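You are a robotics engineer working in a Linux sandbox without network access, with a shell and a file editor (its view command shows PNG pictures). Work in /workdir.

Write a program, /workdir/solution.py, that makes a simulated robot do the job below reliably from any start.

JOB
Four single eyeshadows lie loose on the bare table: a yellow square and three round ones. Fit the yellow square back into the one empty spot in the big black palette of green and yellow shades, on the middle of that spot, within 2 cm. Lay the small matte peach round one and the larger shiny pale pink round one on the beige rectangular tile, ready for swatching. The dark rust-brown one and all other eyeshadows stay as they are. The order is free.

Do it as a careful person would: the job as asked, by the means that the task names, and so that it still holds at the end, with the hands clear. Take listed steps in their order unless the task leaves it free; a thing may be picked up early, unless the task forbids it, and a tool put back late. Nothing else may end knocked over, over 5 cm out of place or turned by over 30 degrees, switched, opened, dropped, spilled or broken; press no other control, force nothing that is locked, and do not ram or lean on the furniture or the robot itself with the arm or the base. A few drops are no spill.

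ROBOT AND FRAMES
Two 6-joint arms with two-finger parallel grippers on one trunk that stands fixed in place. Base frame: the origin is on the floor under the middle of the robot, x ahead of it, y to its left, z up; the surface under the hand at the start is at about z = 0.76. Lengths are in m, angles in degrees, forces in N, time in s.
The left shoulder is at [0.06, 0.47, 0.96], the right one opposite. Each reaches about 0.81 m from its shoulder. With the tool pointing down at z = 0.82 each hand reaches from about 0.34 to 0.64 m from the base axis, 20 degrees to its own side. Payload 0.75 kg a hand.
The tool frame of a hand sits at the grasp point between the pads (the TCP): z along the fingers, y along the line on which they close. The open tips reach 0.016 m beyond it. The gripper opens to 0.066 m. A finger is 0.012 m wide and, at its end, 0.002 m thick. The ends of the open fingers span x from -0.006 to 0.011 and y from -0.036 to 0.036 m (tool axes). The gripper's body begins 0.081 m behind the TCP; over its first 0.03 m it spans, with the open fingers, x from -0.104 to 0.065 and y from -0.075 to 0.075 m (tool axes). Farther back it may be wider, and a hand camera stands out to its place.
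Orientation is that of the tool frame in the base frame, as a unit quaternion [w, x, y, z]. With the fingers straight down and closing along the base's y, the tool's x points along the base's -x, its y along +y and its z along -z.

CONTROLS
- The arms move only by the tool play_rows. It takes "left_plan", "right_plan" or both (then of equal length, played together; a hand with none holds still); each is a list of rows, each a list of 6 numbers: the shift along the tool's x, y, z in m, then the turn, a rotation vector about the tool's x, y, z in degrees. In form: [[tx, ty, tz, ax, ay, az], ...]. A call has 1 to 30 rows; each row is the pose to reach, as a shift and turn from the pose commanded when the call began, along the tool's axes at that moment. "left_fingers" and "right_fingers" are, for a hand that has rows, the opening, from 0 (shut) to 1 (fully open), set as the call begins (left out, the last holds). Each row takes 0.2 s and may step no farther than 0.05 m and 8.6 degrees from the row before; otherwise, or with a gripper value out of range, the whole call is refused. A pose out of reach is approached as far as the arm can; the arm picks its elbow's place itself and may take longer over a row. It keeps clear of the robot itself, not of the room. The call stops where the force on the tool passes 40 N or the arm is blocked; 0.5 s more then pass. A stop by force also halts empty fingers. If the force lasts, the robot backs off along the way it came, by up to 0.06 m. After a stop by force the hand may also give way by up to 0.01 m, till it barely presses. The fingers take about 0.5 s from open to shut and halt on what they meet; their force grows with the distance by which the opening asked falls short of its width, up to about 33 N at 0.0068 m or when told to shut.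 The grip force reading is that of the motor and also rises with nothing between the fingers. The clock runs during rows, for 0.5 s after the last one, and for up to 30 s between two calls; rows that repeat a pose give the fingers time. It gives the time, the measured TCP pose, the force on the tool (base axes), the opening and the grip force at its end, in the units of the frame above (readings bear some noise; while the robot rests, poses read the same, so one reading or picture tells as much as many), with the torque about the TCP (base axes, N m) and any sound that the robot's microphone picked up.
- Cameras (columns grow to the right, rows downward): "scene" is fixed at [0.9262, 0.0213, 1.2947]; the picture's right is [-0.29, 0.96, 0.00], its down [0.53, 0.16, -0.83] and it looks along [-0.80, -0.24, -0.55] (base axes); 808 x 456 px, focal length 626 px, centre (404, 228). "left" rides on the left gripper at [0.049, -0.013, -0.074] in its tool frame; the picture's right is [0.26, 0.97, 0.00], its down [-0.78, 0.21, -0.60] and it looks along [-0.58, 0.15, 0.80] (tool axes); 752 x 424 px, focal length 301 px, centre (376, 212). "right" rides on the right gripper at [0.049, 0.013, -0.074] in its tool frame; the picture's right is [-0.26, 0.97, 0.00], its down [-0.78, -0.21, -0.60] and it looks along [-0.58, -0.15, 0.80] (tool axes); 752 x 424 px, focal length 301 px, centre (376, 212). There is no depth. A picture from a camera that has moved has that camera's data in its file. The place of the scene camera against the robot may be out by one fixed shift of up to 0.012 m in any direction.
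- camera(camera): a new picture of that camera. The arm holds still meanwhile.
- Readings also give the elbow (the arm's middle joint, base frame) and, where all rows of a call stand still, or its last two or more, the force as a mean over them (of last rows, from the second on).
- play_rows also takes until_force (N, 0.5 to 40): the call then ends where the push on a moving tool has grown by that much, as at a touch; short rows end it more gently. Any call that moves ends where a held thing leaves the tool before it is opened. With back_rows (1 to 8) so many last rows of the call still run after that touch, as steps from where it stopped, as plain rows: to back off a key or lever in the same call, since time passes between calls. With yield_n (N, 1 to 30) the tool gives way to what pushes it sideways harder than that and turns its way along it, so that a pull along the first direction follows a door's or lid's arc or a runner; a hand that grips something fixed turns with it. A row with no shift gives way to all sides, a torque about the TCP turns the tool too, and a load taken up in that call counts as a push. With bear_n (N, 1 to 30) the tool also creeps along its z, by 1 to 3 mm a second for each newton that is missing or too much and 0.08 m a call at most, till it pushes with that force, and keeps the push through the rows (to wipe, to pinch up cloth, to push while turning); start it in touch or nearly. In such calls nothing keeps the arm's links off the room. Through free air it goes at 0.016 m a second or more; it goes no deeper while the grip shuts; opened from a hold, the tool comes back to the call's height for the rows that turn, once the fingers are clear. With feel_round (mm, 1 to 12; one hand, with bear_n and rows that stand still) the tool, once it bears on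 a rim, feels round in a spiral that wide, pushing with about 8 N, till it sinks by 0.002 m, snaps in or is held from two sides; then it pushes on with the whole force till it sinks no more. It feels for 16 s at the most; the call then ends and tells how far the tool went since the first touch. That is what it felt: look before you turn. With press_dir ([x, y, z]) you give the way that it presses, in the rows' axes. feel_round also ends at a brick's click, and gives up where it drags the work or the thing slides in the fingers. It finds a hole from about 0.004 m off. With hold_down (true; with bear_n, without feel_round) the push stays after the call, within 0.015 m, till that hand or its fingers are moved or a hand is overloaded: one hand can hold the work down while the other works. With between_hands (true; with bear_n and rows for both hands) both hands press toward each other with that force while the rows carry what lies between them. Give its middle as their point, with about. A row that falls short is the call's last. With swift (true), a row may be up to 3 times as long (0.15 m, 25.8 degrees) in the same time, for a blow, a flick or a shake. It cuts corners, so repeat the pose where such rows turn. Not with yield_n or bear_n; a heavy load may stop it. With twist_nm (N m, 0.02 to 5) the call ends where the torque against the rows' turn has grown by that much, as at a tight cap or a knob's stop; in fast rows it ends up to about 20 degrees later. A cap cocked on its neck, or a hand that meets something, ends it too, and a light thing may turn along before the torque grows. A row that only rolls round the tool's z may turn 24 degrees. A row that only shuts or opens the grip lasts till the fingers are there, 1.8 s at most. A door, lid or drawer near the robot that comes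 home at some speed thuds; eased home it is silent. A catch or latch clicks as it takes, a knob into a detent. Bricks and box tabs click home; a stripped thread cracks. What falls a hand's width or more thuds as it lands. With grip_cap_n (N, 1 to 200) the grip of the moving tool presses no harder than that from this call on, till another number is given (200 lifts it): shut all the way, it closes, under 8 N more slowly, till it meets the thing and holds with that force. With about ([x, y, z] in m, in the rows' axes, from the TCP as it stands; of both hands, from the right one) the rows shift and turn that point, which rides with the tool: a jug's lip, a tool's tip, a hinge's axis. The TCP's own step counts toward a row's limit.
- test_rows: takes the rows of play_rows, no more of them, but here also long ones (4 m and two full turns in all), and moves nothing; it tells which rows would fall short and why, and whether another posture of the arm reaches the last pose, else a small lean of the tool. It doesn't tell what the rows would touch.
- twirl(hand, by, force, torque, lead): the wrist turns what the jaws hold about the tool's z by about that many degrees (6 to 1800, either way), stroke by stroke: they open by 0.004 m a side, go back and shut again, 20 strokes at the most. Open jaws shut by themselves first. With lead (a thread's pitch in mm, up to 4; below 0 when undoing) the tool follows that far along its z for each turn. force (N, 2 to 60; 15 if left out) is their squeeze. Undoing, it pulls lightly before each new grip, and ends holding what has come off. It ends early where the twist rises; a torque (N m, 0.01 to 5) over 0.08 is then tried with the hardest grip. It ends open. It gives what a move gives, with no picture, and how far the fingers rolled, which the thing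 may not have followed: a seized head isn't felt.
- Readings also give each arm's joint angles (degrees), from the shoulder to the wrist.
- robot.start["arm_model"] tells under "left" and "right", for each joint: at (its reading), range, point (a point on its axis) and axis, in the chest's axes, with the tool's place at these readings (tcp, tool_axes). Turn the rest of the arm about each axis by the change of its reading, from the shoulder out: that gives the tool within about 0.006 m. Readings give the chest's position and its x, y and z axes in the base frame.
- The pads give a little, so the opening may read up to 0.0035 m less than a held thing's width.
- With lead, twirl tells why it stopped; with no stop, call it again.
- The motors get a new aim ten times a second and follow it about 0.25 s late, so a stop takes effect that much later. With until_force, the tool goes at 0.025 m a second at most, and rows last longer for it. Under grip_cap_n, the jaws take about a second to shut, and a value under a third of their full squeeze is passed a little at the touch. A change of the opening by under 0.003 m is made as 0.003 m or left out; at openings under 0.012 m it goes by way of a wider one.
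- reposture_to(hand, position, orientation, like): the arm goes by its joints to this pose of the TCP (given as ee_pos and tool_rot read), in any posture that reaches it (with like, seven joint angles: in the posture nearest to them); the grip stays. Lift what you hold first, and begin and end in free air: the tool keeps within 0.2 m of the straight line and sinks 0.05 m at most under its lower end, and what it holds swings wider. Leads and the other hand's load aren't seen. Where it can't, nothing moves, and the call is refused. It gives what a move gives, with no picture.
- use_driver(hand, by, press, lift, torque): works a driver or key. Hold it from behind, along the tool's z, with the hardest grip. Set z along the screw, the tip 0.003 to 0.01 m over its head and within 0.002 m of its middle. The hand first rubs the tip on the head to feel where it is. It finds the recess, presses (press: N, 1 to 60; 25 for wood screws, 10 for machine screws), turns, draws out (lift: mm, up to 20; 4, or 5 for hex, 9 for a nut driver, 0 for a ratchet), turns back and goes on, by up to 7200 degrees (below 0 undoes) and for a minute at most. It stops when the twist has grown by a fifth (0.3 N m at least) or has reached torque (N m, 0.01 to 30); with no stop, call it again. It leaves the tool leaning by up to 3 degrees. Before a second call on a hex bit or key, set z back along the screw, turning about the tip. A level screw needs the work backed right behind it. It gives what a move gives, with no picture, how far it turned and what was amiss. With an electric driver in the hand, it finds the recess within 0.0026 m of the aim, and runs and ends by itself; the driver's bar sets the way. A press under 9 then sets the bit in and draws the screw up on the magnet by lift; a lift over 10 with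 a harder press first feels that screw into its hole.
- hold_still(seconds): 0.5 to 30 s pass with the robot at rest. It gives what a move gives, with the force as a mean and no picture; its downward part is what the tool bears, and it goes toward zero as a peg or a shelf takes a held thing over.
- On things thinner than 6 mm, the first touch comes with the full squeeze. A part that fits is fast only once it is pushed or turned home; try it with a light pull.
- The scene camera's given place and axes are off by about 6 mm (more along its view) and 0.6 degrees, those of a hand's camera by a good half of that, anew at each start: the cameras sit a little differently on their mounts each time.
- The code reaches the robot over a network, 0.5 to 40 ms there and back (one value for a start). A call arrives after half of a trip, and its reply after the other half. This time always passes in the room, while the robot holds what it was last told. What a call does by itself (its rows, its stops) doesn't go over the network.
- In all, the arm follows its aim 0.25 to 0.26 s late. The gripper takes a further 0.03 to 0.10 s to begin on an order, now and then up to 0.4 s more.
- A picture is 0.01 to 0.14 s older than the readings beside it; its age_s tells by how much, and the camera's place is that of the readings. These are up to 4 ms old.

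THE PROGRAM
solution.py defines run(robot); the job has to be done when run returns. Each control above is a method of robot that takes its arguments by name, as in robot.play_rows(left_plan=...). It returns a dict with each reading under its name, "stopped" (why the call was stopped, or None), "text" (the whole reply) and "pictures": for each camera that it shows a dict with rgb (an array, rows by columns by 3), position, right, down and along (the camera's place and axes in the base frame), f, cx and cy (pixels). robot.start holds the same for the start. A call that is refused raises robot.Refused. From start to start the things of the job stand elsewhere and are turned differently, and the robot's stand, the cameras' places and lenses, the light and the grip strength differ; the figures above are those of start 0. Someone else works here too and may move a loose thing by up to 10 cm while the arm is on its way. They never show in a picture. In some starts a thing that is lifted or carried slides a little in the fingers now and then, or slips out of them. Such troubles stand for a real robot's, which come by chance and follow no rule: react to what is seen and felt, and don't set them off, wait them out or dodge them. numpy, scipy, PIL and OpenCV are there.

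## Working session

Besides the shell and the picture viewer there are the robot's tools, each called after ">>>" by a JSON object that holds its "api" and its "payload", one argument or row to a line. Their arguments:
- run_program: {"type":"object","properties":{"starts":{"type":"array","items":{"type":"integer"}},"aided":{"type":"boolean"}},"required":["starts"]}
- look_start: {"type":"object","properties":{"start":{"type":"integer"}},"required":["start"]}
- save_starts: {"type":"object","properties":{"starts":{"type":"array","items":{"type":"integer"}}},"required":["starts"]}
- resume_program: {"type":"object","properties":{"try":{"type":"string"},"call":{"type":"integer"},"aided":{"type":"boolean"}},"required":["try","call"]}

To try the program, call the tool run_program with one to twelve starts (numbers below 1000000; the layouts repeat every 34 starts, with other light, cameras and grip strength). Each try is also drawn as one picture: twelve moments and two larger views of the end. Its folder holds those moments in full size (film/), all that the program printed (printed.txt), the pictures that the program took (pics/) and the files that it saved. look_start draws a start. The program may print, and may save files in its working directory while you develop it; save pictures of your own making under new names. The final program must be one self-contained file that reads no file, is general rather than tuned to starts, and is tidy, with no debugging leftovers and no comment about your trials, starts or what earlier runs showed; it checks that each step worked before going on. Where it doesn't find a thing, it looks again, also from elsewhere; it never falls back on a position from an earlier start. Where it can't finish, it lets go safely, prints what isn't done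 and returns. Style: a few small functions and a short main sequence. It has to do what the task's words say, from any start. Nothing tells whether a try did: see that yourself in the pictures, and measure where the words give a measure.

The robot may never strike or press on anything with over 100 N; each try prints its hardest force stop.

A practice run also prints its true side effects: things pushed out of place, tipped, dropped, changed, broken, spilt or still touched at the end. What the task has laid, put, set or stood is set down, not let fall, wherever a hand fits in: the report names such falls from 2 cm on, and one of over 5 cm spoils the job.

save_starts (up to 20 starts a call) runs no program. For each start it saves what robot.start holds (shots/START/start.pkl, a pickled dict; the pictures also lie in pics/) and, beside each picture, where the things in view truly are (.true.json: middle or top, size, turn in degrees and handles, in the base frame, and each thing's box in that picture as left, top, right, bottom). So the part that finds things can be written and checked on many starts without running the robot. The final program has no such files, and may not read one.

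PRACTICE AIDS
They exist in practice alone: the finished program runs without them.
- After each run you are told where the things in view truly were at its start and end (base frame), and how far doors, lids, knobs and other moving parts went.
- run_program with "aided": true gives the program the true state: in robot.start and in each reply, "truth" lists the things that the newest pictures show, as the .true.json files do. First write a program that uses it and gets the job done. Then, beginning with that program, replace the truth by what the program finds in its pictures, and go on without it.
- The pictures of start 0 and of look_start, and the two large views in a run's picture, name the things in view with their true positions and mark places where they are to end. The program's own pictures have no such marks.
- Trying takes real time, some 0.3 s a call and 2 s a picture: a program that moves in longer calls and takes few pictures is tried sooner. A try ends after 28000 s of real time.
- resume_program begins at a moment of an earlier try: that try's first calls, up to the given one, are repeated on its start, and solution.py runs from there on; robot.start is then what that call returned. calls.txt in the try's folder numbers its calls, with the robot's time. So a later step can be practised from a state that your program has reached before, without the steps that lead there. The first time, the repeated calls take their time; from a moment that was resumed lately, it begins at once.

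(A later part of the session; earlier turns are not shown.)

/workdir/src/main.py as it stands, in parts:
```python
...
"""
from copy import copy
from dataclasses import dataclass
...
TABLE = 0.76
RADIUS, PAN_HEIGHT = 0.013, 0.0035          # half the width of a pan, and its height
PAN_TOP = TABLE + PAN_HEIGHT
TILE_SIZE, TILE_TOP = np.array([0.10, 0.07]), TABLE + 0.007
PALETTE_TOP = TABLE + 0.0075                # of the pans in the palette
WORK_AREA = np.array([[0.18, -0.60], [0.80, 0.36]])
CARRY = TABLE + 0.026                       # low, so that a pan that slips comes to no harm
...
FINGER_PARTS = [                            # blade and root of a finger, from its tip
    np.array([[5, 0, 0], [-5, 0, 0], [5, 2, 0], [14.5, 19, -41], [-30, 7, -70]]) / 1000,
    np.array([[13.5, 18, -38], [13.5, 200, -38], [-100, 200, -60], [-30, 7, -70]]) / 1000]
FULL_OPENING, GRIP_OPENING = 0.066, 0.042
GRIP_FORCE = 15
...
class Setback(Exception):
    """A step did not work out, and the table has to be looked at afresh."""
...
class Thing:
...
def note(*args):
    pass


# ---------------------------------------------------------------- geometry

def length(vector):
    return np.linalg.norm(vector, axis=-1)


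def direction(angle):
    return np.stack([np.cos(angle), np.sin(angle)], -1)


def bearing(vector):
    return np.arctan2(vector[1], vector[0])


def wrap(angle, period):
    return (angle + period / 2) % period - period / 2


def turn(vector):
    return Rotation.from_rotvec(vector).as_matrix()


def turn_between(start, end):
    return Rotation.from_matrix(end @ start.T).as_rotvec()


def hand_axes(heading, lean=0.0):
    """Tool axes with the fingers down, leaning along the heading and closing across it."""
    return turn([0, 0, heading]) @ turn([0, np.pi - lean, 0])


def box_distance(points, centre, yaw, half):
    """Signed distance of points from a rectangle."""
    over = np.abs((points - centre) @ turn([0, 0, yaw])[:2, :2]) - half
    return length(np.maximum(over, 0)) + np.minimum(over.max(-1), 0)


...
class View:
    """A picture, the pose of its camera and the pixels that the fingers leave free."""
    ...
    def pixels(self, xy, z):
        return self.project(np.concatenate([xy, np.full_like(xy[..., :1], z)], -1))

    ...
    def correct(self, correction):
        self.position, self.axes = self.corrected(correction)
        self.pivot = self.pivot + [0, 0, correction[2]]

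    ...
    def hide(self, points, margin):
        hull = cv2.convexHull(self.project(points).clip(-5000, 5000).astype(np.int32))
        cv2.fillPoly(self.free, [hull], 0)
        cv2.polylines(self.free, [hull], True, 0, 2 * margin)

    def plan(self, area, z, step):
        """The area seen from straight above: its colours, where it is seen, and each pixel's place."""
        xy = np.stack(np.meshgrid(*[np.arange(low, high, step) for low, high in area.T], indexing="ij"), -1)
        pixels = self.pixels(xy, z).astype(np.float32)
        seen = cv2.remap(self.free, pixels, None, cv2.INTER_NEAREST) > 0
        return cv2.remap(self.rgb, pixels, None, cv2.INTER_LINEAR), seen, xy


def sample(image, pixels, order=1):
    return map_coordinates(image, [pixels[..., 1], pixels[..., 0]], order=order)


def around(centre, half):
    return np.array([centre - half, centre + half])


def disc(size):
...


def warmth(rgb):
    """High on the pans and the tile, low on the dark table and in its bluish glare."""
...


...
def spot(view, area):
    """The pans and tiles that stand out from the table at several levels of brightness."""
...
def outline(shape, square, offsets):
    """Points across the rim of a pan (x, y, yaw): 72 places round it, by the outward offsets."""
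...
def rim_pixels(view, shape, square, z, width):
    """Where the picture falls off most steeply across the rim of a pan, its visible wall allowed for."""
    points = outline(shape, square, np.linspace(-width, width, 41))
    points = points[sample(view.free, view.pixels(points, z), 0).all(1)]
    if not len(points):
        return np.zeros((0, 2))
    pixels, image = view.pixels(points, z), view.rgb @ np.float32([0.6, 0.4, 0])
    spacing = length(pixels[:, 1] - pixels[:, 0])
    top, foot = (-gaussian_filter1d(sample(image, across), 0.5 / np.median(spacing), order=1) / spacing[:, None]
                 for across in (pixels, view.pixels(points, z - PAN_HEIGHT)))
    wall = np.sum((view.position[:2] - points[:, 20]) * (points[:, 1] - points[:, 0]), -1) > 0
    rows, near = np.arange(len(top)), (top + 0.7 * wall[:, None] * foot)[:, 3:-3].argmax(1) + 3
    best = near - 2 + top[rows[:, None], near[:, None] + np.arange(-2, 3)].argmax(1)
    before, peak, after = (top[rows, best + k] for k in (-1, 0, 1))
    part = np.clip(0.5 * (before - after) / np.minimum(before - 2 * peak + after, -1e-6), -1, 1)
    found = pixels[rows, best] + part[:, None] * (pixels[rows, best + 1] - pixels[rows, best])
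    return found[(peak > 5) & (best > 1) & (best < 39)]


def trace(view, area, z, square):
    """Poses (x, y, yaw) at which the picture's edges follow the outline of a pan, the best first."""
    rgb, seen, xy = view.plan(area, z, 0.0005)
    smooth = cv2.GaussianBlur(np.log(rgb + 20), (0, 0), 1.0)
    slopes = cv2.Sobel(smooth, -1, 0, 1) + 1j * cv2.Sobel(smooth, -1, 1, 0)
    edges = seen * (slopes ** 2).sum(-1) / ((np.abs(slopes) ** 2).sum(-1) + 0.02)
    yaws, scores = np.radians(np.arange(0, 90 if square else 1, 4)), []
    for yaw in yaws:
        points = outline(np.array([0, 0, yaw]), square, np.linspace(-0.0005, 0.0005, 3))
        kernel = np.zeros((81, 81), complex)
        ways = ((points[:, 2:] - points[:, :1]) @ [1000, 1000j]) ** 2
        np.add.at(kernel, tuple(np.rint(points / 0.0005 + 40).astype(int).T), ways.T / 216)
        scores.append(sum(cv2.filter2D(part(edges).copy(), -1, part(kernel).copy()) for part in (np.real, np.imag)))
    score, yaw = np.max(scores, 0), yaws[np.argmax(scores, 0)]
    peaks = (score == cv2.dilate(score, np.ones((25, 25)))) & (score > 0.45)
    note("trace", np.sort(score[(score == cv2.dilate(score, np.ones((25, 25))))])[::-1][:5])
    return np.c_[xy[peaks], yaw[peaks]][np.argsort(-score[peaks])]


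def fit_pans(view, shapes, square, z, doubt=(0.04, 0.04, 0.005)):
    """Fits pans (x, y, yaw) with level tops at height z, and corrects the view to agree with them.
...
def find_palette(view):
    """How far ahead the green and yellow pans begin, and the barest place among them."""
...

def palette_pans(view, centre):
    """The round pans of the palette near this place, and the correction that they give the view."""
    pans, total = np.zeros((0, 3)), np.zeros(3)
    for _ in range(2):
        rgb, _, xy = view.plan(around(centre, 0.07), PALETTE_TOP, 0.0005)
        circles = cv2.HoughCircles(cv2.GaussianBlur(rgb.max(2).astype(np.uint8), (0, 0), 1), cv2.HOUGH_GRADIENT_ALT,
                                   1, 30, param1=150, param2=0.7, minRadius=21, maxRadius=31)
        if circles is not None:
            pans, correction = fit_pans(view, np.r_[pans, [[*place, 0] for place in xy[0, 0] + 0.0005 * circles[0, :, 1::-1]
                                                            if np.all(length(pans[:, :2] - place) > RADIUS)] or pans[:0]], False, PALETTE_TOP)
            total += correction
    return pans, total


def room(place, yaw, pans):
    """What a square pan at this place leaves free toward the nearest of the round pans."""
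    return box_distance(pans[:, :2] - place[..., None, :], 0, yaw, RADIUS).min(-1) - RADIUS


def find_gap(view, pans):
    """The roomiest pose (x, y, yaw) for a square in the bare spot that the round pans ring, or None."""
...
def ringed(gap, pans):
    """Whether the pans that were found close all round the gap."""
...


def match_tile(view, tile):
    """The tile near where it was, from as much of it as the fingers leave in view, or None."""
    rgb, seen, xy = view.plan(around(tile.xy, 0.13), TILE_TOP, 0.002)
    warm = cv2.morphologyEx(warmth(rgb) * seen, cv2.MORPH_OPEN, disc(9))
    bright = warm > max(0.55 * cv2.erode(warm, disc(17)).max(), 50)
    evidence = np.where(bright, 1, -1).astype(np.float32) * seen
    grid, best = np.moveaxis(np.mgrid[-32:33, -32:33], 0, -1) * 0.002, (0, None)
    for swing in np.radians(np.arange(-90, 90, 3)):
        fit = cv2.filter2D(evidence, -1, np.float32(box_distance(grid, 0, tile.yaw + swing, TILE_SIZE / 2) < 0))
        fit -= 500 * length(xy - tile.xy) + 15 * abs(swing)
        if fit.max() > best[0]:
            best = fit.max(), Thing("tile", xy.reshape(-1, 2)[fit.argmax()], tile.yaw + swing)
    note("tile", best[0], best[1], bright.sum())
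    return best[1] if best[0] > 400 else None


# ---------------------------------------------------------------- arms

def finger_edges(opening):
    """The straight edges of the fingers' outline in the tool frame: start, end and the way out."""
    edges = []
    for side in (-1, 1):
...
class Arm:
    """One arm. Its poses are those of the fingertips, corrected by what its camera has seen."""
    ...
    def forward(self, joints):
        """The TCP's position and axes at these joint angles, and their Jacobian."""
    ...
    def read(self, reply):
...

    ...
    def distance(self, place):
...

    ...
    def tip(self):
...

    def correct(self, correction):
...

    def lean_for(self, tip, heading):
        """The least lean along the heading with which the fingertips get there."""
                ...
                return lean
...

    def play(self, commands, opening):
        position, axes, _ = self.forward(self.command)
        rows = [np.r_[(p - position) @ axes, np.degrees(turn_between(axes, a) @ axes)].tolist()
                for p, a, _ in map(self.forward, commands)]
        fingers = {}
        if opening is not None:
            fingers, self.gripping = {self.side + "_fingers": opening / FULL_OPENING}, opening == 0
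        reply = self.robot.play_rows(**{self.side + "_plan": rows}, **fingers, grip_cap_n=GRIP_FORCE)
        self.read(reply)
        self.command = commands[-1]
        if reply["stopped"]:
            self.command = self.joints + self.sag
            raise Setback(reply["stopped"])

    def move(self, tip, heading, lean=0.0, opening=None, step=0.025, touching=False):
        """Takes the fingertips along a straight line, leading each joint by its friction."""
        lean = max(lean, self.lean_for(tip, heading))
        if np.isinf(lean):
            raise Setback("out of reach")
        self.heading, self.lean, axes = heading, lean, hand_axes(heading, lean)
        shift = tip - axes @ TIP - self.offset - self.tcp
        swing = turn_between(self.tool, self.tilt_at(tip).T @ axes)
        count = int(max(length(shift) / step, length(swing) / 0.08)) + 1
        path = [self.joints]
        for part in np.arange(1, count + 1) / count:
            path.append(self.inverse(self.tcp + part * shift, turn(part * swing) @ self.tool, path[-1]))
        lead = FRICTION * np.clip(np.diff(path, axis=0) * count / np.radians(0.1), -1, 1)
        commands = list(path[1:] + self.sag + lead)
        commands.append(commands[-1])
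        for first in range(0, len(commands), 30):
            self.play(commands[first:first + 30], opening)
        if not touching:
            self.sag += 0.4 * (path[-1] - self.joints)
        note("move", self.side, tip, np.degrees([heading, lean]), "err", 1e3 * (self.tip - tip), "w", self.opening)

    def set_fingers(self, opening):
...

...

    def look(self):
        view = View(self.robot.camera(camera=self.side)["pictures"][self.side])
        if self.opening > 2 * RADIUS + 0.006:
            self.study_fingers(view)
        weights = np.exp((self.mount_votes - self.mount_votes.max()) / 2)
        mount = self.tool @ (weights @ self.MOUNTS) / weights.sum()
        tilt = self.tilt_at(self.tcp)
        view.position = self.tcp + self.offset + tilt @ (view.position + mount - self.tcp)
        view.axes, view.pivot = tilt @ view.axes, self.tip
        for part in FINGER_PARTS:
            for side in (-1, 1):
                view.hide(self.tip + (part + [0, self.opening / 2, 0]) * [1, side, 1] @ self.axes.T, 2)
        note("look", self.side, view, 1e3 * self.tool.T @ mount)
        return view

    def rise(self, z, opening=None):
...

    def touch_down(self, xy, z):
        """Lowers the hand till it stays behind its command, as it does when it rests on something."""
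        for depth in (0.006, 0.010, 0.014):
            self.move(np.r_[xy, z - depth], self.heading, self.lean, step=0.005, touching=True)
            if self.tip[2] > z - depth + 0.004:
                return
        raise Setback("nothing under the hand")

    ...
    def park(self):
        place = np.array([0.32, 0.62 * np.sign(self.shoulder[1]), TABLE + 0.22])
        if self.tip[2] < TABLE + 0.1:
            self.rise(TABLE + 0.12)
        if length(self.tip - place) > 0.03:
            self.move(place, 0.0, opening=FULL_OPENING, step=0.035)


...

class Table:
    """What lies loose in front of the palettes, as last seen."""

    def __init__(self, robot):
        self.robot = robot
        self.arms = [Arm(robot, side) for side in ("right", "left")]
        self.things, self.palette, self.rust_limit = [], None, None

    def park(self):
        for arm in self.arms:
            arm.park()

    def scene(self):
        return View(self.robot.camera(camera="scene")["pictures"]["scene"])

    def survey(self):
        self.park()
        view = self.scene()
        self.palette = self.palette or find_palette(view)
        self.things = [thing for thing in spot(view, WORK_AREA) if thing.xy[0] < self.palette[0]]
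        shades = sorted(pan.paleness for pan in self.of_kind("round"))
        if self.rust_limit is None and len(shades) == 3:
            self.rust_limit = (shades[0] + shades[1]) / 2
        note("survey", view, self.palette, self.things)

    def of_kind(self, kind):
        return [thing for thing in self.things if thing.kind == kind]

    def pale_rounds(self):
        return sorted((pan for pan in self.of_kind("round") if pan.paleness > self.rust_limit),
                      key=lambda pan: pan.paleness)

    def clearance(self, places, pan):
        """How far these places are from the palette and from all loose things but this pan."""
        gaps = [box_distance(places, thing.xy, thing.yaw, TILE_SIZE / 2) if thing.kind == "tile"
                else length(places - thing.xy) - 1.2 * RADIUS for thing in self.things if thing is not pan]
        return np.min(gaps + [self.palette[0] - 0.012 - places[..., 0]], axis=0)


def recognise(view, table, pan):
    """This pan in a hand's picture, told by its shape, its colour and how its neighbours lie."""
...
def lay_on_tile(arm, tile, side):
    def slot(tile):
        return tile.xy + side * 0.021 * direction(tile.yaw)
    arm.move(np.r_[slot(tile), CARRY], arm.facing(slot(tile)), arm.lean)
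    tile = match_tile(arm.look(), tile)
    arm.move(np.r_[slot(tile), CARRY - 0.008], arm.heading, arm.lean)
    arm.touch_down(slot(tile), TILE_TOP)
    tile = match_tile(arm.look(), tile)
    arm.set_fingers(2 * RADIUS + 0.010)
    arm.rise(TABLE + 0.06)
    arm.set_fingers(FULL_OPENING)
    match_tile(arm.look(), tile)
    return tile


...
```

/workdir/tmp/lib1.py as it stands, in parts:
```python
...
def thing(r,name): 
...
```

View /workdir/tmp/a.png

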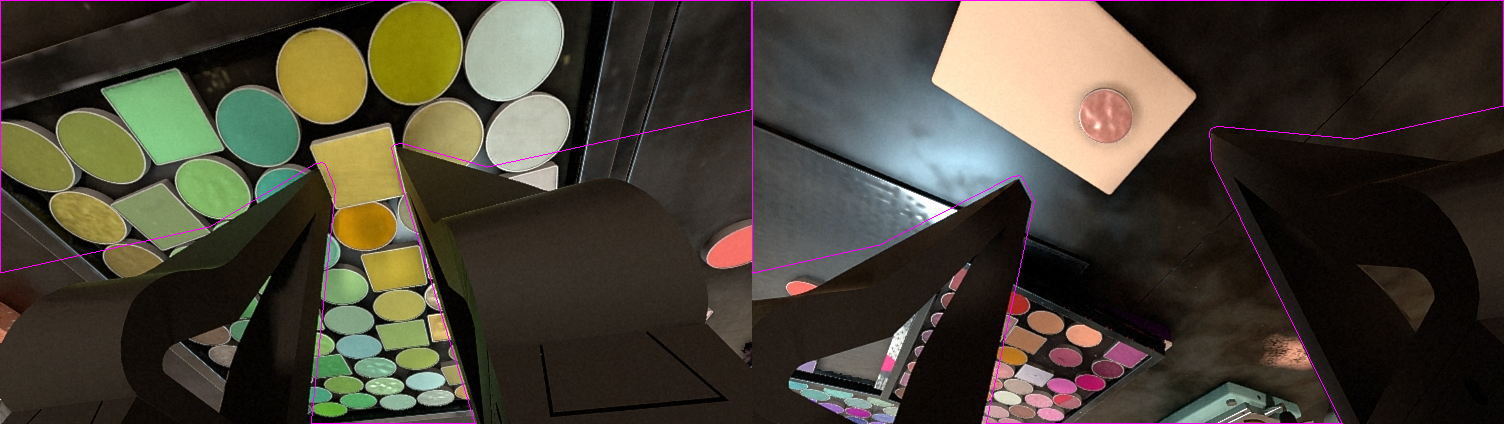

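```bash
cd /workdir && python - <<'E'
s=open('src/main.py').read()
def between(a,b,new):
    global s
    i=s.index(a); j=s.index(b,i) if b else len(s); s=s[:i]+new+s[j:]
s=s.replace("[14.5, 19, -41]","[12, 19, -41]").replace("[[13.5, 18, -38], [13.5, 200, -38]","[[10, 18, -40], [10, 200, -40]")
s=s.replace("np.float32([0.6, 0.4, 0])","np.float32([0.6, 0.4, -0.4])").replace("(peak > 5)","(peak > 3.5)")
s=s.replace("(score > 0.45)","(score > (0.75 if square else 0.45))")
between('def palette_pans','def room','''def palette_pans(view, centre):
    """The round pans of the palette near this place, and the correction that they give the view."""
    pans, total = np.zeros((0, 3)), np.zeros(3)
    for _ in range(2):
        circles = trace(view, around(centre, 0.07), PALETTE_TOP, False, 0.6)
        pans, correction = fit_pans(view, circles, False, PALETTE_TOP)
        total += correction
    return pans, total


''')
s=s.replace("def trace(view, area, z, square):","def trace(view, area, z, square, least):").replace("(score > (0.75 if square else 0.45))","(score > least)")
between('def match_tile','# ------------------------------------------------------','''def match_tile(view, tile):
    """The tile about where it was, from as much of it as the fingers leave in view, or None."""
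    rgb, seen, xy = view.plan(around(tile.xy, 0.11), TILE_TOP, 0.002)
    warm = cv2.morphologyEx(warmth(rgb) * seen, cv2.MORPH_OPEN, disc(3))
    bright = warm > max(0.4 * cv2.erode(warm, disc(11)).max(), 30)
    evidence = np.where(bright, 1, -1).astype(np.float32) * seen
    grid, best = np.moveaxis(np.mgrid[-32:33, -32:33], 0, -1) * 0.002, (-np.inf, None)
    for swing in np.radians(np.arange(-14, 15, 2)):
        fit = cv2.filter2D(evidence, -1, np.float32(box_distance(grid, 0, tile.yaw + swing, TILE_SIZE / 2) < 0))
        fit -= 500 * length(xy - tile.xy) + 30 * abs(swing) + 1e4 * (length(xy - tile.xy) > 0.05)
        if fit.max() > best[0]:
            best = fit.max(), Thing("tile", xy.reshape(-1, 2)[fit.argmax()], tile.yaw + swing)
    outside = box_distance(xy, best[1].xy, best[1].yaw, TILE_SIZE / 2)
    inner, outer = seen & (outside < -0.004), seen & (outside > 0.006) & (outside < 0.016)
    note("tile", best[0], best[1], inner.sum(), outer.sum(), bright[inner].mean(), bright[outer].mean())
    if inner.sum() > 200 and outer.sum() > 100 and bright[inner].mean() > 0.88 and bright[outer].mean() < 0.15:
        return best[1]
    return None


''')
between('    def play(self','    def move(self','''    def play(self, commands, opening):
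        """Plays these joint angles as rows, with rows between those that lie too far apart."""
        if opening is not None:
            self.gripping = opening == 0
        fingers = {} if opening is None else {self.side + "_fingers": opening / FULL_OPENING}
        steps = [self.command]
        for command in commands:
            twist = self.forward(steps[-1])[2] @ (command - steps[-1])
            count = int(max(length(twist[:3]) / 0.045, length(twist[3:]) / 0.13)) + 1
            steps += list(np.linspace(steps[-1], command, count + 1)[1:])
        for first in range(1, len(steps), 30):
            position, axes, _ = self.forward(self.command)
            rows = [np.r_[(p - position) @ axes, np.degrees(turn_between(axes, a) @ axes)].tolist()
                    for p, a, _ in map(self.forward, steps[first:first + 30])]
            reply = self.robot.play_rows(**{self.side + "_plan": rows}, **fingers, grip_cap_n=GRIP_FORCE)
            self.read(reply)
            self.command = self.joints + self.sag if reply["stopped"] else steps[first + len(rows) - 1]
            if reply["stopped"]:
                raise Setback(reply["stopped"])

''')
between('        commands = list(path[1:]','        if not touching','''        commands = list(path[1:] + self.sag + lead)
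        self.play(commands + commands[-1:], opening)
''')
between('class Table:',None,'''class Table:
    """The arms, and what lies loose in front of the palettes, as last seen."""

    PLACES = np.mgrid[0.24:0.47:0.01, -0.46:0.22:0.01].reshape(2, -1).T

    def __init__(self, robot):
        self.robot = robot
        self.arms = [Arm(robot, side) for side in ("right", "left")]
        self.things, self.front, self.hollow, self.gap, self.rust_limit = [], None, None, None, None

    def take(self, arm):
        """Gives this arm the table to itself."""
        for other in self.arms:
            if other is not arm:
                other.park()
        return arm

    def nearest(self, place):
        return self.take(min(self.arms, key=lambda arm: arm.distance(place)))

    def enter(self, view):
        """Adds what this picture shows."""
        if self.front is None:
            self.front, self.hollow = find_palette(view) or (None, None)
        self.things += [thing for thing in spot(view, WORK_AREA) if all(
            thing.kind != known.kind or length(thing.xy - known.xy) > 0.025 for known in self.things)]
        self.things = [thing for thing in self.things if thing.xy[0] < (self.front or np.inf)]
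        shades = sorted(pan.paleness for pan in self.of_kind("round"))
        if self.rust_limit is None and len(shades) == 3:
            self.rust_limit = (shades[0] + shades[1]) / 2
        note("survey", view, self.front, self.hollow, self.things)

    def survey(self):
        self.take(None)
        self.things = []
        self.enter(View(self.robot.camera(camera="scene")["pictures"]["scene"]))

    def search(self, finder, name):
        """What the finder makes of the things seen, with looks by the hands' cameras till that is something."""
        for place in np.array([[0.40, -0.36], [0.28, -0.36], [0.28, -0.12], [0.40, -0.12], [0.40, 0.12], [0.28, 0.12]]):
            if self.front and finder():
                break
            arm = self.nearest(place)
            arm.move(np.r_[place, TABLE + 0.16], 0.0, opening=FULL_OPENING)
            self.enter(arm.look())
        if not (self.front and finder()):
            raise Setback(name + " was not found")
        return finder()[0]

    def of_kind(self, kind):
        return [thing for thing in self.things if thing.kind == kind]

    def pale_rounds(self):
        pale = [pan for pan in self.of_kind("round") if pan.paleness > (self.rust_limit or np.inf)]
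        return sorted(pale, key=lambda pan: pan.paleness)

    def clearance(self, places, pan=None):
        """How far these places are from the palettes and from all loose things but this pan."""
        gaps = [box_distance(places, thing.xy, thing.yaw, TILE_SIZE / 2) if thing.kind == "tile"
                else length(places - thing.xy) - 1.2 * RADIUS for thing in self.things if thing is not pan]
        return np.min(gaps + [self.front - 0.012 - places[..., 0]], axis=0)


def recognise(view, table, pan):
    """This pan in a hand's picture, told by its shape, its colour and how its neighbours lie."""
    seen = spot(view, around(pan.xy, 0.15))
    others = [thing for thing in table.things if thing is not pan]

    def support(candidate):
        shift = candidate.xy - pan.xy
        return sum(a.kind == b.kind and length(a.xy - b.xy - shift) < 0.012 for a in seen for b in others) - length(shift)

    found = max((thing for thing in seen if thing.kind == pan.kind and length(thing.xy - pan.xy) < 0.05),
                key=support, default=None)
    note("recognise", pan, seen)
    if found is None:
        raise Setback("the pan is not where it was")
    rust_near = any(thing.kind == "round" and length(thing.xy - pan.xy) < 0.08 for thing in others)
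    if pan.kind == "round" and found.paleness < (0.5 if rust_near and support(found) < 0 else 0.38):
        raise Setback("that may be the rust pan")
    return found


def measure(arm, view, pose, square):
    """The pose of a pan on the table, near this one; corrects the arm by its outline."""
    traced = trace(view, around(pose[:2], 0.032), PAN_TOP, square, 0.6)
    fitted, correction = fit_pans(view, [pan for pan in traced if length(pan[:2] - pose[:2]) < 0.012][:1], square, PAN_TOP)
    note("measure", pose, fitted, correction)
    if not len(fitted):
        raise Setback("the pan is not where it was")
    arm.correct(correction)
    return fitted[0]


def choose_heading(arm, table, pan):
    """The heading at which the fingers have room beside the pan and the arm needs little lean."""
    facing = arm.facing(pan.xy)
    turns = np.arange(-6, 7) * np.pi / 12
    if pan.kind == "square":
        turns = wrap(pan.yaw - facing + np.array([0, np.pi / 2]), np.pi)

    def cost(heading):
        corners = np.array([[x, y * (GRIP_OPENING / 2 + 0.003)] for x in (-0.006, 0.006) for y in (-1, 1)])
        free = table.clearance(pan.xy + corners @ turn([0, 0, -heading])[:2, :2], pan).min()
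        return abs(heading - facing) + 6 * arm.lean_for(np.r_[pan.xy, TABLE - 0.01], heading) - 300 * min(free, 0.006)

    return min(facing + turns, key=cost)


def pick_up(arm, table, pan, lean=0.0):
    """Closes in on a loose pan picture by picture, grips it by its sides and lifts it."""
    square, heading = pan.kind == "square", choose_heading(arm, table, pan)
    arm.travel(np.r_[pan.xy, TABLE + 0.07], heading, lean)
    view = arm.look()
    found = recognise(view, table, pan)
    fitted, correction = fit_pans(view, [*found.xy, found.yaw], square, PAN_TOP)
    arm.correct(correction)
    pose, lead = fitted[0] if len(fitted) else np.r_[found.xy, found.yaw], np.zeros(2)
    for height in (0.03, 0.012, 0.012, 0.012):
        heading += wrap(pose[2] - heading, np.pi / 2) * square
        arm.move(np.r_[pose[:2] + lead, TABLE + height], heading, lean, GRIP_OPENING)
        pose = measure(arm, arm.look(), pose, square)
        if height < 0.02:
            aim = pose[:2] + 0.008 * np.sin(arm.lean) * direction(heading)
            arm.touch_down(aim + lead, TABLE + 0.005 * np.sin(arm.lean))
            miss = measure(arm, arm.look(), pose, square)[:2] - pose[:2] + aim - arm.tip[:2]
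            note("under", 1e3 * miss @ direction(heading), 1e3 * miss @ direction(heading + np.pi / 2), arm.tip[2])
            if abs(miss @ direction(heading)) < 0.0025 and length(miss) < 0.006:
                break
            lead += 0.7 * miss.clip(-0.004, 0.004)
    else:
        raise Setback("the fingers did not come down beside the pan")
    arm.set_fingers(0)
    arm.rise(CARRY)
    table.things.remove(pan)
    if not arm.holding:
        raise Setback("the pan was not gripped")


def carry(arm, table, goal, heading):
    """Carries the pan low, by the way that leads over the least of the other things."""
    start, parts = arm.tip[:2], np.linspace(0, 1, 25)[:, None, None]
    corners = np.r_[[(start + goal) / 2], table.PLACES[arm.distance(table.PLACES) < max(arm.distance(goal), 0.55)]]
    cost = sum(length(corners - end) * (1 + 8 * np.mean(table.clearance(end + parts * (corners - end)) < 0.025, 0))
               for end in (start, goal))
    if cost.min() < cost[0] - 0.05:
        corner = corners[cost.argmin()]
        arm.move(np.r_[corner, CARRY], (arm.heading + heading) / 2, arm.lean)
    arm.move(np.r_[goal, CARRY], heading, arm.lean)
    if not arm.holding:
        raise Setback("the pan has slipped out")


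def let_go(arm):
    arm.set_fingers(2 * RADIUS + 0.008)
    arm.rise(TABLE + 0.04)


def set_aside(arm, table, near):
    """Sets the held pan down on bare table, close to this place."""
    places = table.PLACES[(table.clearance(table.PLACES) > 0.04) & (arm.distance(table.PLACES) < 0.57)]
    arm.rise(CARRY)
    while len(places):
        place = places[length(places - near).argmin()]
        carry(arm, table, place, arm.facing(place))
        rgb, seen, _ = arm.look().plan(around(place, 0.035), PAN_TOP, 0.002)
        note("aside", place, np.mean(warmth(rgb)[seen] > 70))
        if np.mean(warmth(rgb)[seen] > 70) < 0.02:
            arm.touch_down(place, TABLE)
            return let_go(arm)
        places = places[length(places - place) > 0.06]
    raise Setback("no room to set the pan down")


# ---------------------------------------------------------------- the square

@dataclass
class Gap:
    """The empty spot and the round pans about it, in the reckoning that the arm had there."""
    pose: np.ndarray
    pans: np.ndarray
    tilt: np.ndarray
    offset: np.ndarray


def map_gap(arm, guess):
    """Looks over the palette with the empty hand till it has seen the whole rim of the gap."""
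    for place in guess + np.array([[0, 0], [0, 0.04], [0, -0.04], [-0.03, 0], [0.04, 0], [0.08, 0]]):
        for height, ahead in ((0.06, -0.015), (0.035, -0.005), (0.045, 0.01)):
            arm.travel(np.r_[place + [ahead, 0], PALETTE_TOP + height], 0.0)
            view = arm.look()
            pans, correction = palette_pans(view, place)
            arm.correct(correction)
            pose = find_gap(view, pans)
            note("gap", pose, pans, correction)
            if pose is None:
                break
            if height < 0.05 and ringed(pose, pans):
                pose[2] = arm.facing(pose) + wrap(pose[2] - arm.facing(pose), np.pi / 2)
                return Gap(pose, pans, arm.tilt.copy(), arm.offset.copy())
            place = pose[:2]
    raise Setback("no empty spot was found in the palette")


def sight_gap(arm, gap):
    """Takes a picture and lines it and the arm's reckoning up with the pans about the gap."""
    view = arm.look()
    pans, correction = palette_pans(view, gap.pose[:2])
    shifts = np.array([min(gap.pans[:, :2] - pan[:2], key=length) for pan in pans]).reshape(-1, 2)
    shifts = shifts[length(shifts) < 0.01]
    note("sight", len(pans), len(shifts), correction, np.median(shifts, 0), shifts.std(0))
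    if len(shifts) < 2 or np.median(length(shifts - np.median(shifts, 0))) > 0.001:
        raise Setback("the pans about the gap are not as they were")
    arm.correct(correction)
    arm.offset[:2] += np.median(shifts, 0)
    view.position[:2] += np.median(shifts, 0)
    return view


def square_near(view, centre, heading):
    """The middle of the square's top, its yaw and its tilt, wherever it is held or lies near this centre."""
    for along in (0, 0.004, -0.004, 0.008, -0.008):
        probe = copy(view)
        probe.pivot = centre + np.r_[along * direction(heading), 0]
        fitted, tilt = fit_pans(probe, [*probe.pivot[:2], heading], True, centre[2], (0.05, 0.05, 0.002))
        note("square", along, fitted, tilt)
        if len(fitted):
            top = view.position + view.axes @ probe.axes.T @ (np.r_[fitted[0, :2], centre[2]] - probe.position)
            return top, fitted[0, 2], length(tilt[:2])
    raise Setback("the square is not to be seen")


def lower_into_gap(arm, gap):
    """Steers the held square till it is clear of all its neighbours and just over them, and lets go."""
    for step in range(10):
        top, yaw, tilt = square_near(sight_gap(arm, gap), arm.tip + [0, 0, PAN_HEIGHT], arm.heading)
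        free, height = room(top[:2], yaw, gap.pans), top[2] - PAN_HEIGHT - PALETTE_TOP
        note("held", 1e3 * (top - arm.tip), "off", 1e3 * (top[:2] - gap.pose[:2]), np.degrees(yaw - gap.pose[2]), "free", 1e3 * free, "h", 1e3 * height)
        if height < 0.003 + 0.0002 * step and free > 0.0012 - 0.0001 * step:
            break
        goal = np.r_[gap.pose[:2], PALETTE_TOP + PAN_HEIGHT + (0.0015 if step else 0.006)]
        heading = bearing(-arm.axes[:, 0]) + wrap(gap.pose[2] - yaw, np.pi / 2)
        arm.move(arm.tip + goal - top, heading, arm.lean, step=0.005)
    let_go(arm)


def square_in_palette(arm, gap):
    """The square's pose in the palette and whether it lies on the floor of the gap, or None."""
    arm.tilt, arm.offset = gap.tilt.copy(), gap.offset.copy()
    arm.travel(np.r_[gap.pose[:2] - [0.01, 0], PALETTE_TOP + 0.04], gap.pose[2])
    view = sight_gap(arm, gap)
    for pose in trace(view, around(gap.pose[:2] - [0.02, 0], 0.065), PALETTE_TOP + 0.002, True, 0.7):
        red, green, blue = np.median(view.plan(around(pose[:2], 0.008), PALETTE_TOP, 0.001)[0], (0, 1))
        note("candidate", pose, red, green, blue)
        if red > 0.9 * green > blue and pose[0] < gap.pose[0] + 0.03:
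            top, yaw, tilt = square_near(view, np.r_[pose[:2], PALETTE_TOP + 0.002], pose[2])
            note("seated", 1e3 * (top[:2] - gap.pose[:2]), np.degrees(yaw - gap.pose[2]), 1e3 * (top[2] - PALETTE_TOP), tilt)
            return np.r_[top[:2], yaw], length(top[:2] - gap.pose[:2]) < 0.005 and top[2] + RADIUS * tilt < PALETTE_TOP + 0.002
    return None


def fit_square(table):
    """One attempt at the square; tells whether it lies in the gap."""
    arm = table.nearest(table.search(lambda: [table.hollow], "the palette"))
    if table.gap is None:
        table.gap = map_gap(arm, table.hollow)
    gap = table.gap
    if table.of_kind("square") or not square_in_palette(arm, gap):
        pan = table.search(lambda: table.of_kind("square"), "the yellow square")
        pick_up(table.take(arm), table, pan, arm.lean_for(np.r_[gap.pose[:2], TABLE], gap.pose[2]))
        arm.tilt, arm.offset = gap.tilt.copy(), gap.offset.copy()
        carry(arm, table, gap.pose[:2], gap.pose[2])
        lower_into_gap(arm, gap)
    found = square_in_palette(arm, gap)
    return bool(found and found[1])


# ---------------------------------------------------------------- the round ones

def inspect_tile(arm, tile):
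    """The tile as this hand sees it, and the places on it of the pans that lie there."""
    arm.travel(np.r_[tile.xy + 0.01 * direction(arm.facing(tile.xy)), TABLE + 0.09], arm.facing(tile.xy))
    view = arm.look()
    seen = match_tile(view, tile)
    if seen is None:
        raise Setback("the tile is not where it was")
    pans = trace(view, around(seen.xy, 0.08), TILE_TOP + PAN_HEIGHT, False, 0.45)[:, :2]
    pans = (pans - seen.xy) @ turn([0, 0, seen.yaw])[:2, :2]
    note("laid", pans)
    return seen, pans[box_distance(pans, 0, 0, TILE_SIZE / 2) < -0.008]


def lay_on_tile(arm, table, tile, laid):
    """Sets the held pan down on the tile, away from the one that may lie there."""
    places = np.array([[x, y] for x in (0.02, -0.02, 0.028, -0.028) for y in (0, 0.013, -0.013)])
    place = max(places, key=lambda place: min([0.038, *length(laid - place)]))

    def slot():
        return tile.xy + turn([0, 0, tile.yaw])[:2, :2] @ place

    carry(arm, table, slot(), arm.facing(slot()))
    for lower in (lambda: arm.move(np.r_[slot(), TILE_TOP + 0.009], arm.heading, arm.lean),
                  lambda: arm.touch_down(slot(), TILE_TOP), lambda: None):
        tile = match_tile(arm.look(), tile)
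        if tile is None:
            raise Setback("the tile is not where it was")
        lower()
    if length(arm.tip[:2] - slot()) > 0.008:
        raise Setback("the pan is not over its place on the tile")
    let_go(arm)


def lay_round(table):
    """One attempt at a round pan; tells whether both lie on the tile already."""
    tile = table.search(lambda: table.of_kind("tile"), "the tile")

    def lean(arm, *things):
        return max(arm.lean_for(np.r_[thing.xy, TABLE - 0.015], arm.facing(thing.xy)) for thing in things)

    def best(*things):
        return min(table.arms, key=lambda arm: (lean(arm, *things), arm.distance(things[0].xy)))

    arm = table.take(best(*table.pale_rounds()[:1], tile))
    seen, laid = inspect_tile(arm, tile)
    if len(laid) >= 2:
        return True
    pan = table.search(table.pale_rounds, "a pale round pan")
    if lean(arm, pan, tile) > max(np.radians(14), lean(best(pan), pan) + 0.05, lean(best(tile), tile) + 0.05):
        arm = table.take(best(pan))
        pick_up(arm, table, pan)
        set_aside(arm, table, np.array([0.28, 0.0]))
    else:
        pick_up(table.take(arm), table, pan, lean(arm, pan, tile))
        lay_on_tile(arm, table, seen, laid)
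    return False


# ---------------------------------------------------------------- the sequence

def recover(table):
    """After a setback: sets down what is held and gets the hands off the table."""
    for arm in table.arms:
        if arm.holding:
            with suppress(Setback):
                set_aside(arm, table, arm.tip[:2])
        if arm.tip[2] < TABLE + 0.06:
            with suppress(Setback):
                arm.rise(TABLE + 0.06, GRIP_OPENING if arm.gripping else None)


def persist(step, table, attempts):
    for _ in range(attempts):
        try:
            table.survey()
            if step(table):
                return True
        except Setback as setback:
            print("Setback:", setback)
            note("SETBACK", setback)
            recover(table)
    return False


def run(robot):
    table = Table(robot)
    square, rounds = persist(fit_square, table, 6), persist(lay_round, table, 10)
    table.take(None)
    print("Done." if square and rounds else f"Not done: {square} {rounds}")
''')
s=s.replace('''    def touch_down(self''','''    def travel(self, tip, heading, lean=0.0):
        """Takes the empty hand there, wide open, over whatever lies on the table."""
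        if self.tip[2] < TABLE + 0.035:
            self.rise(TABLE + 0.04)
        self.move(tip, heading, lean, FULL_OPENING, step=0.035)

    def touch_down(self''')
s=s.replace("from copy import copy","from contextlib import suppress\nfrom copy import copy")
s=s.replace('''        note("look"''','''        if self.holding:
            view.hide(self.tip + HELD_PAN @ self.axes.T, 2)
        note("look"''')
s=s.replace("    def look(self):","    def look(self, past_pan=False):").replace("        if self.holding:\n            view.hide","        if past_pan:\n            view.hide")
s=s.replace("rgb, seen, _ = arm.look()","rgb, seen, _ = arm.look(True)").replace("tile = match_tile(arm.look(), tile)","tile = match_tile(arm.look(True), tile)")
s=s.replace("FULL_OPENING, GRIP_OPENING =","HELD_PAN = np.array([[x, y, z] for x in (-0.018, 0.018) for y in (-0.014, 0.014) for z in (0, -0.004)])\nFULL_OPENING, GRIP_OPENING =")
s=s.replace("self.move(place, 0.0, opening=FULL_OPENING, step=0.035)","self.travel(place, 0.0)").replace("""        if self.tip[2] < TABLE + 0.1:
            self.rise(TABLE + 0.12)
""","")
open('src/main.py','w').write(s)
E
cat > tmp/t6.py <<'E'
from rv import *
import time
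def nt(*a):
    if a[0] in('tile',): print('   ',a[1:])
main.note=nt
r='005_start2'
for n in [5,7,19,27,31]:
    v=view(r,n); t0=time.time(); p,c=palette_pans(v,np.array([.53,-.295])); g=find_gap(v,p); print(n,len(p),c,g,time.time()-t0)
for n in [19,21,23,25,27]:
    v=view(r,n); v.free[:]=1
    for part in FINGER_PARTS:
        for side in(-1,1): v.hide(v.pivot+(part+[0,.0125,0])*[1,side,1]@hand_axes(np.radians(8.5)).T,2)
    top,yaw,t=square_near(v,v.pivot+[0,0,.0035],np.radians(8)); print(n,1e3*(top-v.pivot),np.degrees(yaw),t)
for n,h in ((46,53.9),(49,53.9),(53,53.9),(68,51.2),(73,51.2),(77,51.2),(92,54.8),(95,54.8)):
    v=view(r,n)
    if n not in(53,77): v.hide(v.pivot+HELD_PAN@hand_axes(np.radians(h)).T,2)
    print(n,match_tile(v,Thing('tile',np.array([.3737,-.0579]),np.radians(84))) is not None)
E
cd tmp; python t6.py
```

```text
5 12 [ 0.0194  0.0395 -0.0012] [ 0.5318 -0.2904  0.0698] 0.5903840065002441
7 10 [ 0.0049 -0.0037  0.0003] [ 0.5343 -0.2919  0.1396] 0.629838228225708
19 7 [-0.0039 -0.0015  0.0004] None 0.19594669342041016
27 6 [ 0.001  -0.0045  0.0005] None 0.21318411827087402
31 10 [ 0.0002  0.0004 -0.0004] None 0.29367518424987793
19 [-2.8439 -0.3572  4.5409] 7.325798249125523 0.03247087240021746
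21 [-1.356   0.0175  3.5949] 7.618460673181371 0.03084007786382496
23 [-1.3419 -0.0967  3.4105] 8.134307436347573 0.024007323833601147
25 [-1.4604 -0.0514  3.5379] 7.682843293335646 0.022022279468305858
27 [-1.1562 -0.4238  3.2324] 7.752782460558745 0.02518220354393595
    (np.float32(820.19543), Thing(kind='tile', xy=array([ 0.3797, -0.0439]), yaw=np.float64(1.6057029118347832), paleness=1.0), np.int64(697), np.int64(543), np.float64(0.9985652797704447), np.float64(0.11049723756906077))
46 True
    (np.float32(940.79614), Thing(kind='tile', xy=array([ 0.3817, -0.0439]), yaw=np.float64(1.5707963267948966), paleness=1.0), np.int64(813), np.int64(484), np.float64(0.997539975399754), np.float64(0.1115702479338843))
49 True
    (np.float32(1491.2561), Thing(kind='tile', xy=array([ 0.3837, -0.0439]), yaw=np.float64(1.5707963267948966), paleness=1.0), np.int64(1294), np.int64(735), np.float64(1.0), np.float64(0.0))
53 True
    (np.float32(757.6696), Thing(kind='tile', xy=array([ 0.3877, -0.1059]), yaw=np.float64(1.7104226669544431), paleness=1.0), np.int64(883), np.int64(572), np.float64(0.8867497168742922), np.float64(0.5104895104895105))
68 False
    (np.float32(651.6489), Thing(kind='tile', xy=array([ 0.3757, -0.0519]), yaw=np.float64(1.6057029118347832), paleness=1.0), np.int64(596), np.int64(89), np.float64(0.9949664429530202), np.float64(0.0))
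73 False
    (np.float32(1127.2427), Thing(kind='tile', xy=array([ 0.3677, -0.0439]), yaw=np.float64(1.5707963267948966), paleness=1.0), np.int64(997), np.int64(400), np.float64(0.9979939819458375), np.float64(0.005))
77 True
    (np.float32(836.81683), Thing(kind='tile', xy=array([ 0.3757, -0.0339]), yaw=np.float64(1.5707963267948966), paleness=1.0), np.int64(730), np.int64(550), np.float64(0.9986301369863013), np.float64(0.13818181818181818))
92 True
    (np.float32(935.6929), Thing(kind='tile', xy=array([ 0.3777, -0.0339]), yaw=np.float64(1.5707963267948966), paleness=1.0), np.int64(825), np.int64(482), np.float64(1.0), np.float64(0.14730290456431536))
95 True
```

```bash
cd /workdir/tmp && cat > t7.py <<'E'
from rv import *
np.set_printoptions(precision=0,suppress=True,linewidth=250)
for n in (19,21,15):
    v=view('005_start2',n)
    c=v.pivot[:2]+([-.0014,0] if n!=15 else [-.0015,-.0005]); yaw=np.radians(7.5 if n!=15 else 1); z=v.pivot[2]+.0035
    pts=outline(np.r_[c,yaw],True,np.linspace(-.002,.004,25))[36:54]
    px=v.pixels(pts,z)
    print(n)
    for k in range(3): print(sample(v.rgb[...,k],px).mean(0))
E
python t7.py
```

```text
19
[211. 212. 213. 214. 214. 212. 216. 212. 187. 173. 173. 178. 168.  94.  29.   9.   9.  10.  10.  10.  10.  10.  10.   9.   9.]
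[186. 187. 188. 189. 190. 191. 199. 198. 172. 156. 154. 160. 153.  83.  23.   6.   7.   9.   9.   9.   9.   8.   8.   8.   8.]
[ 93.  93.  94.  96. 102. 114. 136. 150. 133. 119. 118. 125. 123.  60.  12.   2.   4.   6.   6.   6.   6.   5.   5.   5.   5.]
21
[200. 201. 202. 202. 201. 202. 205. 183. 158. 151. 155. 152.  95.  32.   4.   3.   3.   3.   4.   4.   4.   4.   4.   4.   4.]
[177. 177. 178. 180. 181. 186. 191. 169. 143. 135. 139. 138.  84.  26.   2.   2.   3.   3.   3.   3.   3.   3.   3.   3.   3.]
[ 88.  88.  90.  95. 105. 125. 145. 133. 112. 107. 113. 116.  67.  17.   1.   1.   1.   2.   2.   2.   2.   2.   2.   3.   3.]
15
[254. 254. 254. 254. 254. 253. 245. 223. 184. 147. 145. 146. 119.  50.  28.  27.  29.  30.  31.  32.  32.  34.  35.  35.  36.]
[233. 233. 235. 236. 237. 238. 230. 207. 168. 131. 129. 132. 107.  38.  17.  16.  18.  19.  19.  20.  21.  22.  24.  25.  26.]
[123. 123. 125. 129. 137. 152. 165. 161. 137. 109. 112. 118.  96.  30.   9.   8.  10.  10.  11.  12.  13.  14.  15.  16.  17.]
```

```bash
cd /workdir && python - <<'E'
s=open('src/main.py').read()
s=s.replace("""    rows, near = np.arange(len(top)), (top + 0.7 * wall[:, None] * foot)[:, 3:-3].argmax(1) + 3
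""","""    steps = np.sqrt(top.clip(0)) + 0.65 * wall[:, None] * np.sqrt(foot.clip(0))
    rows, near = np.arange(len(top)), steps[:, 3:-3].argmax(1) + 3
""")
s=s.replace("warm = cv2.morphologyEx(warmth(rgb) * seen, cv2.MORPH_OPEN, disc(3))","warm = cv2.morphologyEx(warmth(rgb) * (seen & (rgb[..., 0] >= rgb[..., 2])), cv2.MORPH_OPEN, disc(3))")
open('src/main.py','w').write(s)
E
cd tmp; python t6.py | sed 's/np\.[a-z0-9]*//g' | cut -c1-200; cd ..; cat src/main.py src/debug.py > solution.py
```

```text
5 12 [ 0.0195  0.0391 -0.0012] [ 0.5319 -0.2904  0.0698] 0.6288819313049316
7 11 [ 0.0047 -0.0037  0.0003] [ 0.5343 -0.2917  0.1396] 0.6926162242889404
19 7 [-0.0039 -0.0018  0.0004] None 0.2140355110168457
27 6 [ 0.0009 -0.0048  0.0005] None 0.2192096710205078
31 10 [ 0.0003  0.0002 -0.0004] None 0.31644654273986816
19 [-1.3779 -0.2565  3.2454] 7.245036306090252 0.03658841938143698
21 [-1.3633  0.0173  3.6031] 7.618264770763267 0.03151144559597848
23 [-1.3412 -0.0966  3.4091] 8.13468418898459 0.023988071323048966
25 [-1.4604 -0.0514  3.5379] 7.682843293335646 0.022022279468305858
27 [-1.1563 -0.4237  3.2326] 7.752458471642867 0.02520697526653838
    ((813.2426), Thing(kind='tile', xy=array([ 0.3797, -0.0439]), yaw=(1.5707963267948966), paleness=1.0), (681), (546), (0.9985315712187959), (0.0))
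46 True
    ((940.79614), Thing(kind='tile', xy=array([ 0.3817, -0.0439]), yaw=(1.5707963267948966), paleness=1.0), (813), (484), (0.997539975399754), (0.0))
49 True
    ((1491.2561), Thing(kind='tile', xy=array([ 0.3837, -0.0439]), yaw=(1.5707963267948966), paleness=1.0), (1294), (735), (1.0), (0.0))
53 True
    ((304.53384), Thing(kind='tile', xy=array([ 0.3777, -0.0459]), yaw=(1.5707963267948966), paleness=1.0), (235), (551), (0.9957446808510638), (0.0544464609800363))
68 True
    ((651.6489), Thing(kind='tile', xy=array([ 0.3757, -0.0519]), yaw=(1.6057029118347832), paleness=1.0), (596), (89), (0.9949664429530202), (0.0))
73 False
    ((1127.2427), Thing(kind='tile', xy=array([ 0.3677, -0.0439]), yaw=(1.5707963267948966), paleness=1.0), (997), (400), (0.9979939819458375), (0.005))
77 True
    ((828.81683), Thing(kind='tile', xy=array([ 0.3757, -0.0339]), yaw=(1.5707963267948966), paleness=1.0), (730), (550), (0.9986301369863013), (0.0))
92 True
    ((903.6929), Thing(kind='tile', xy=array([ 0.3777, -0.0339]), yaw=(1.5707963267948966), paleness=1.0), (825), (482), (1.0), (0.0))
95 True
```

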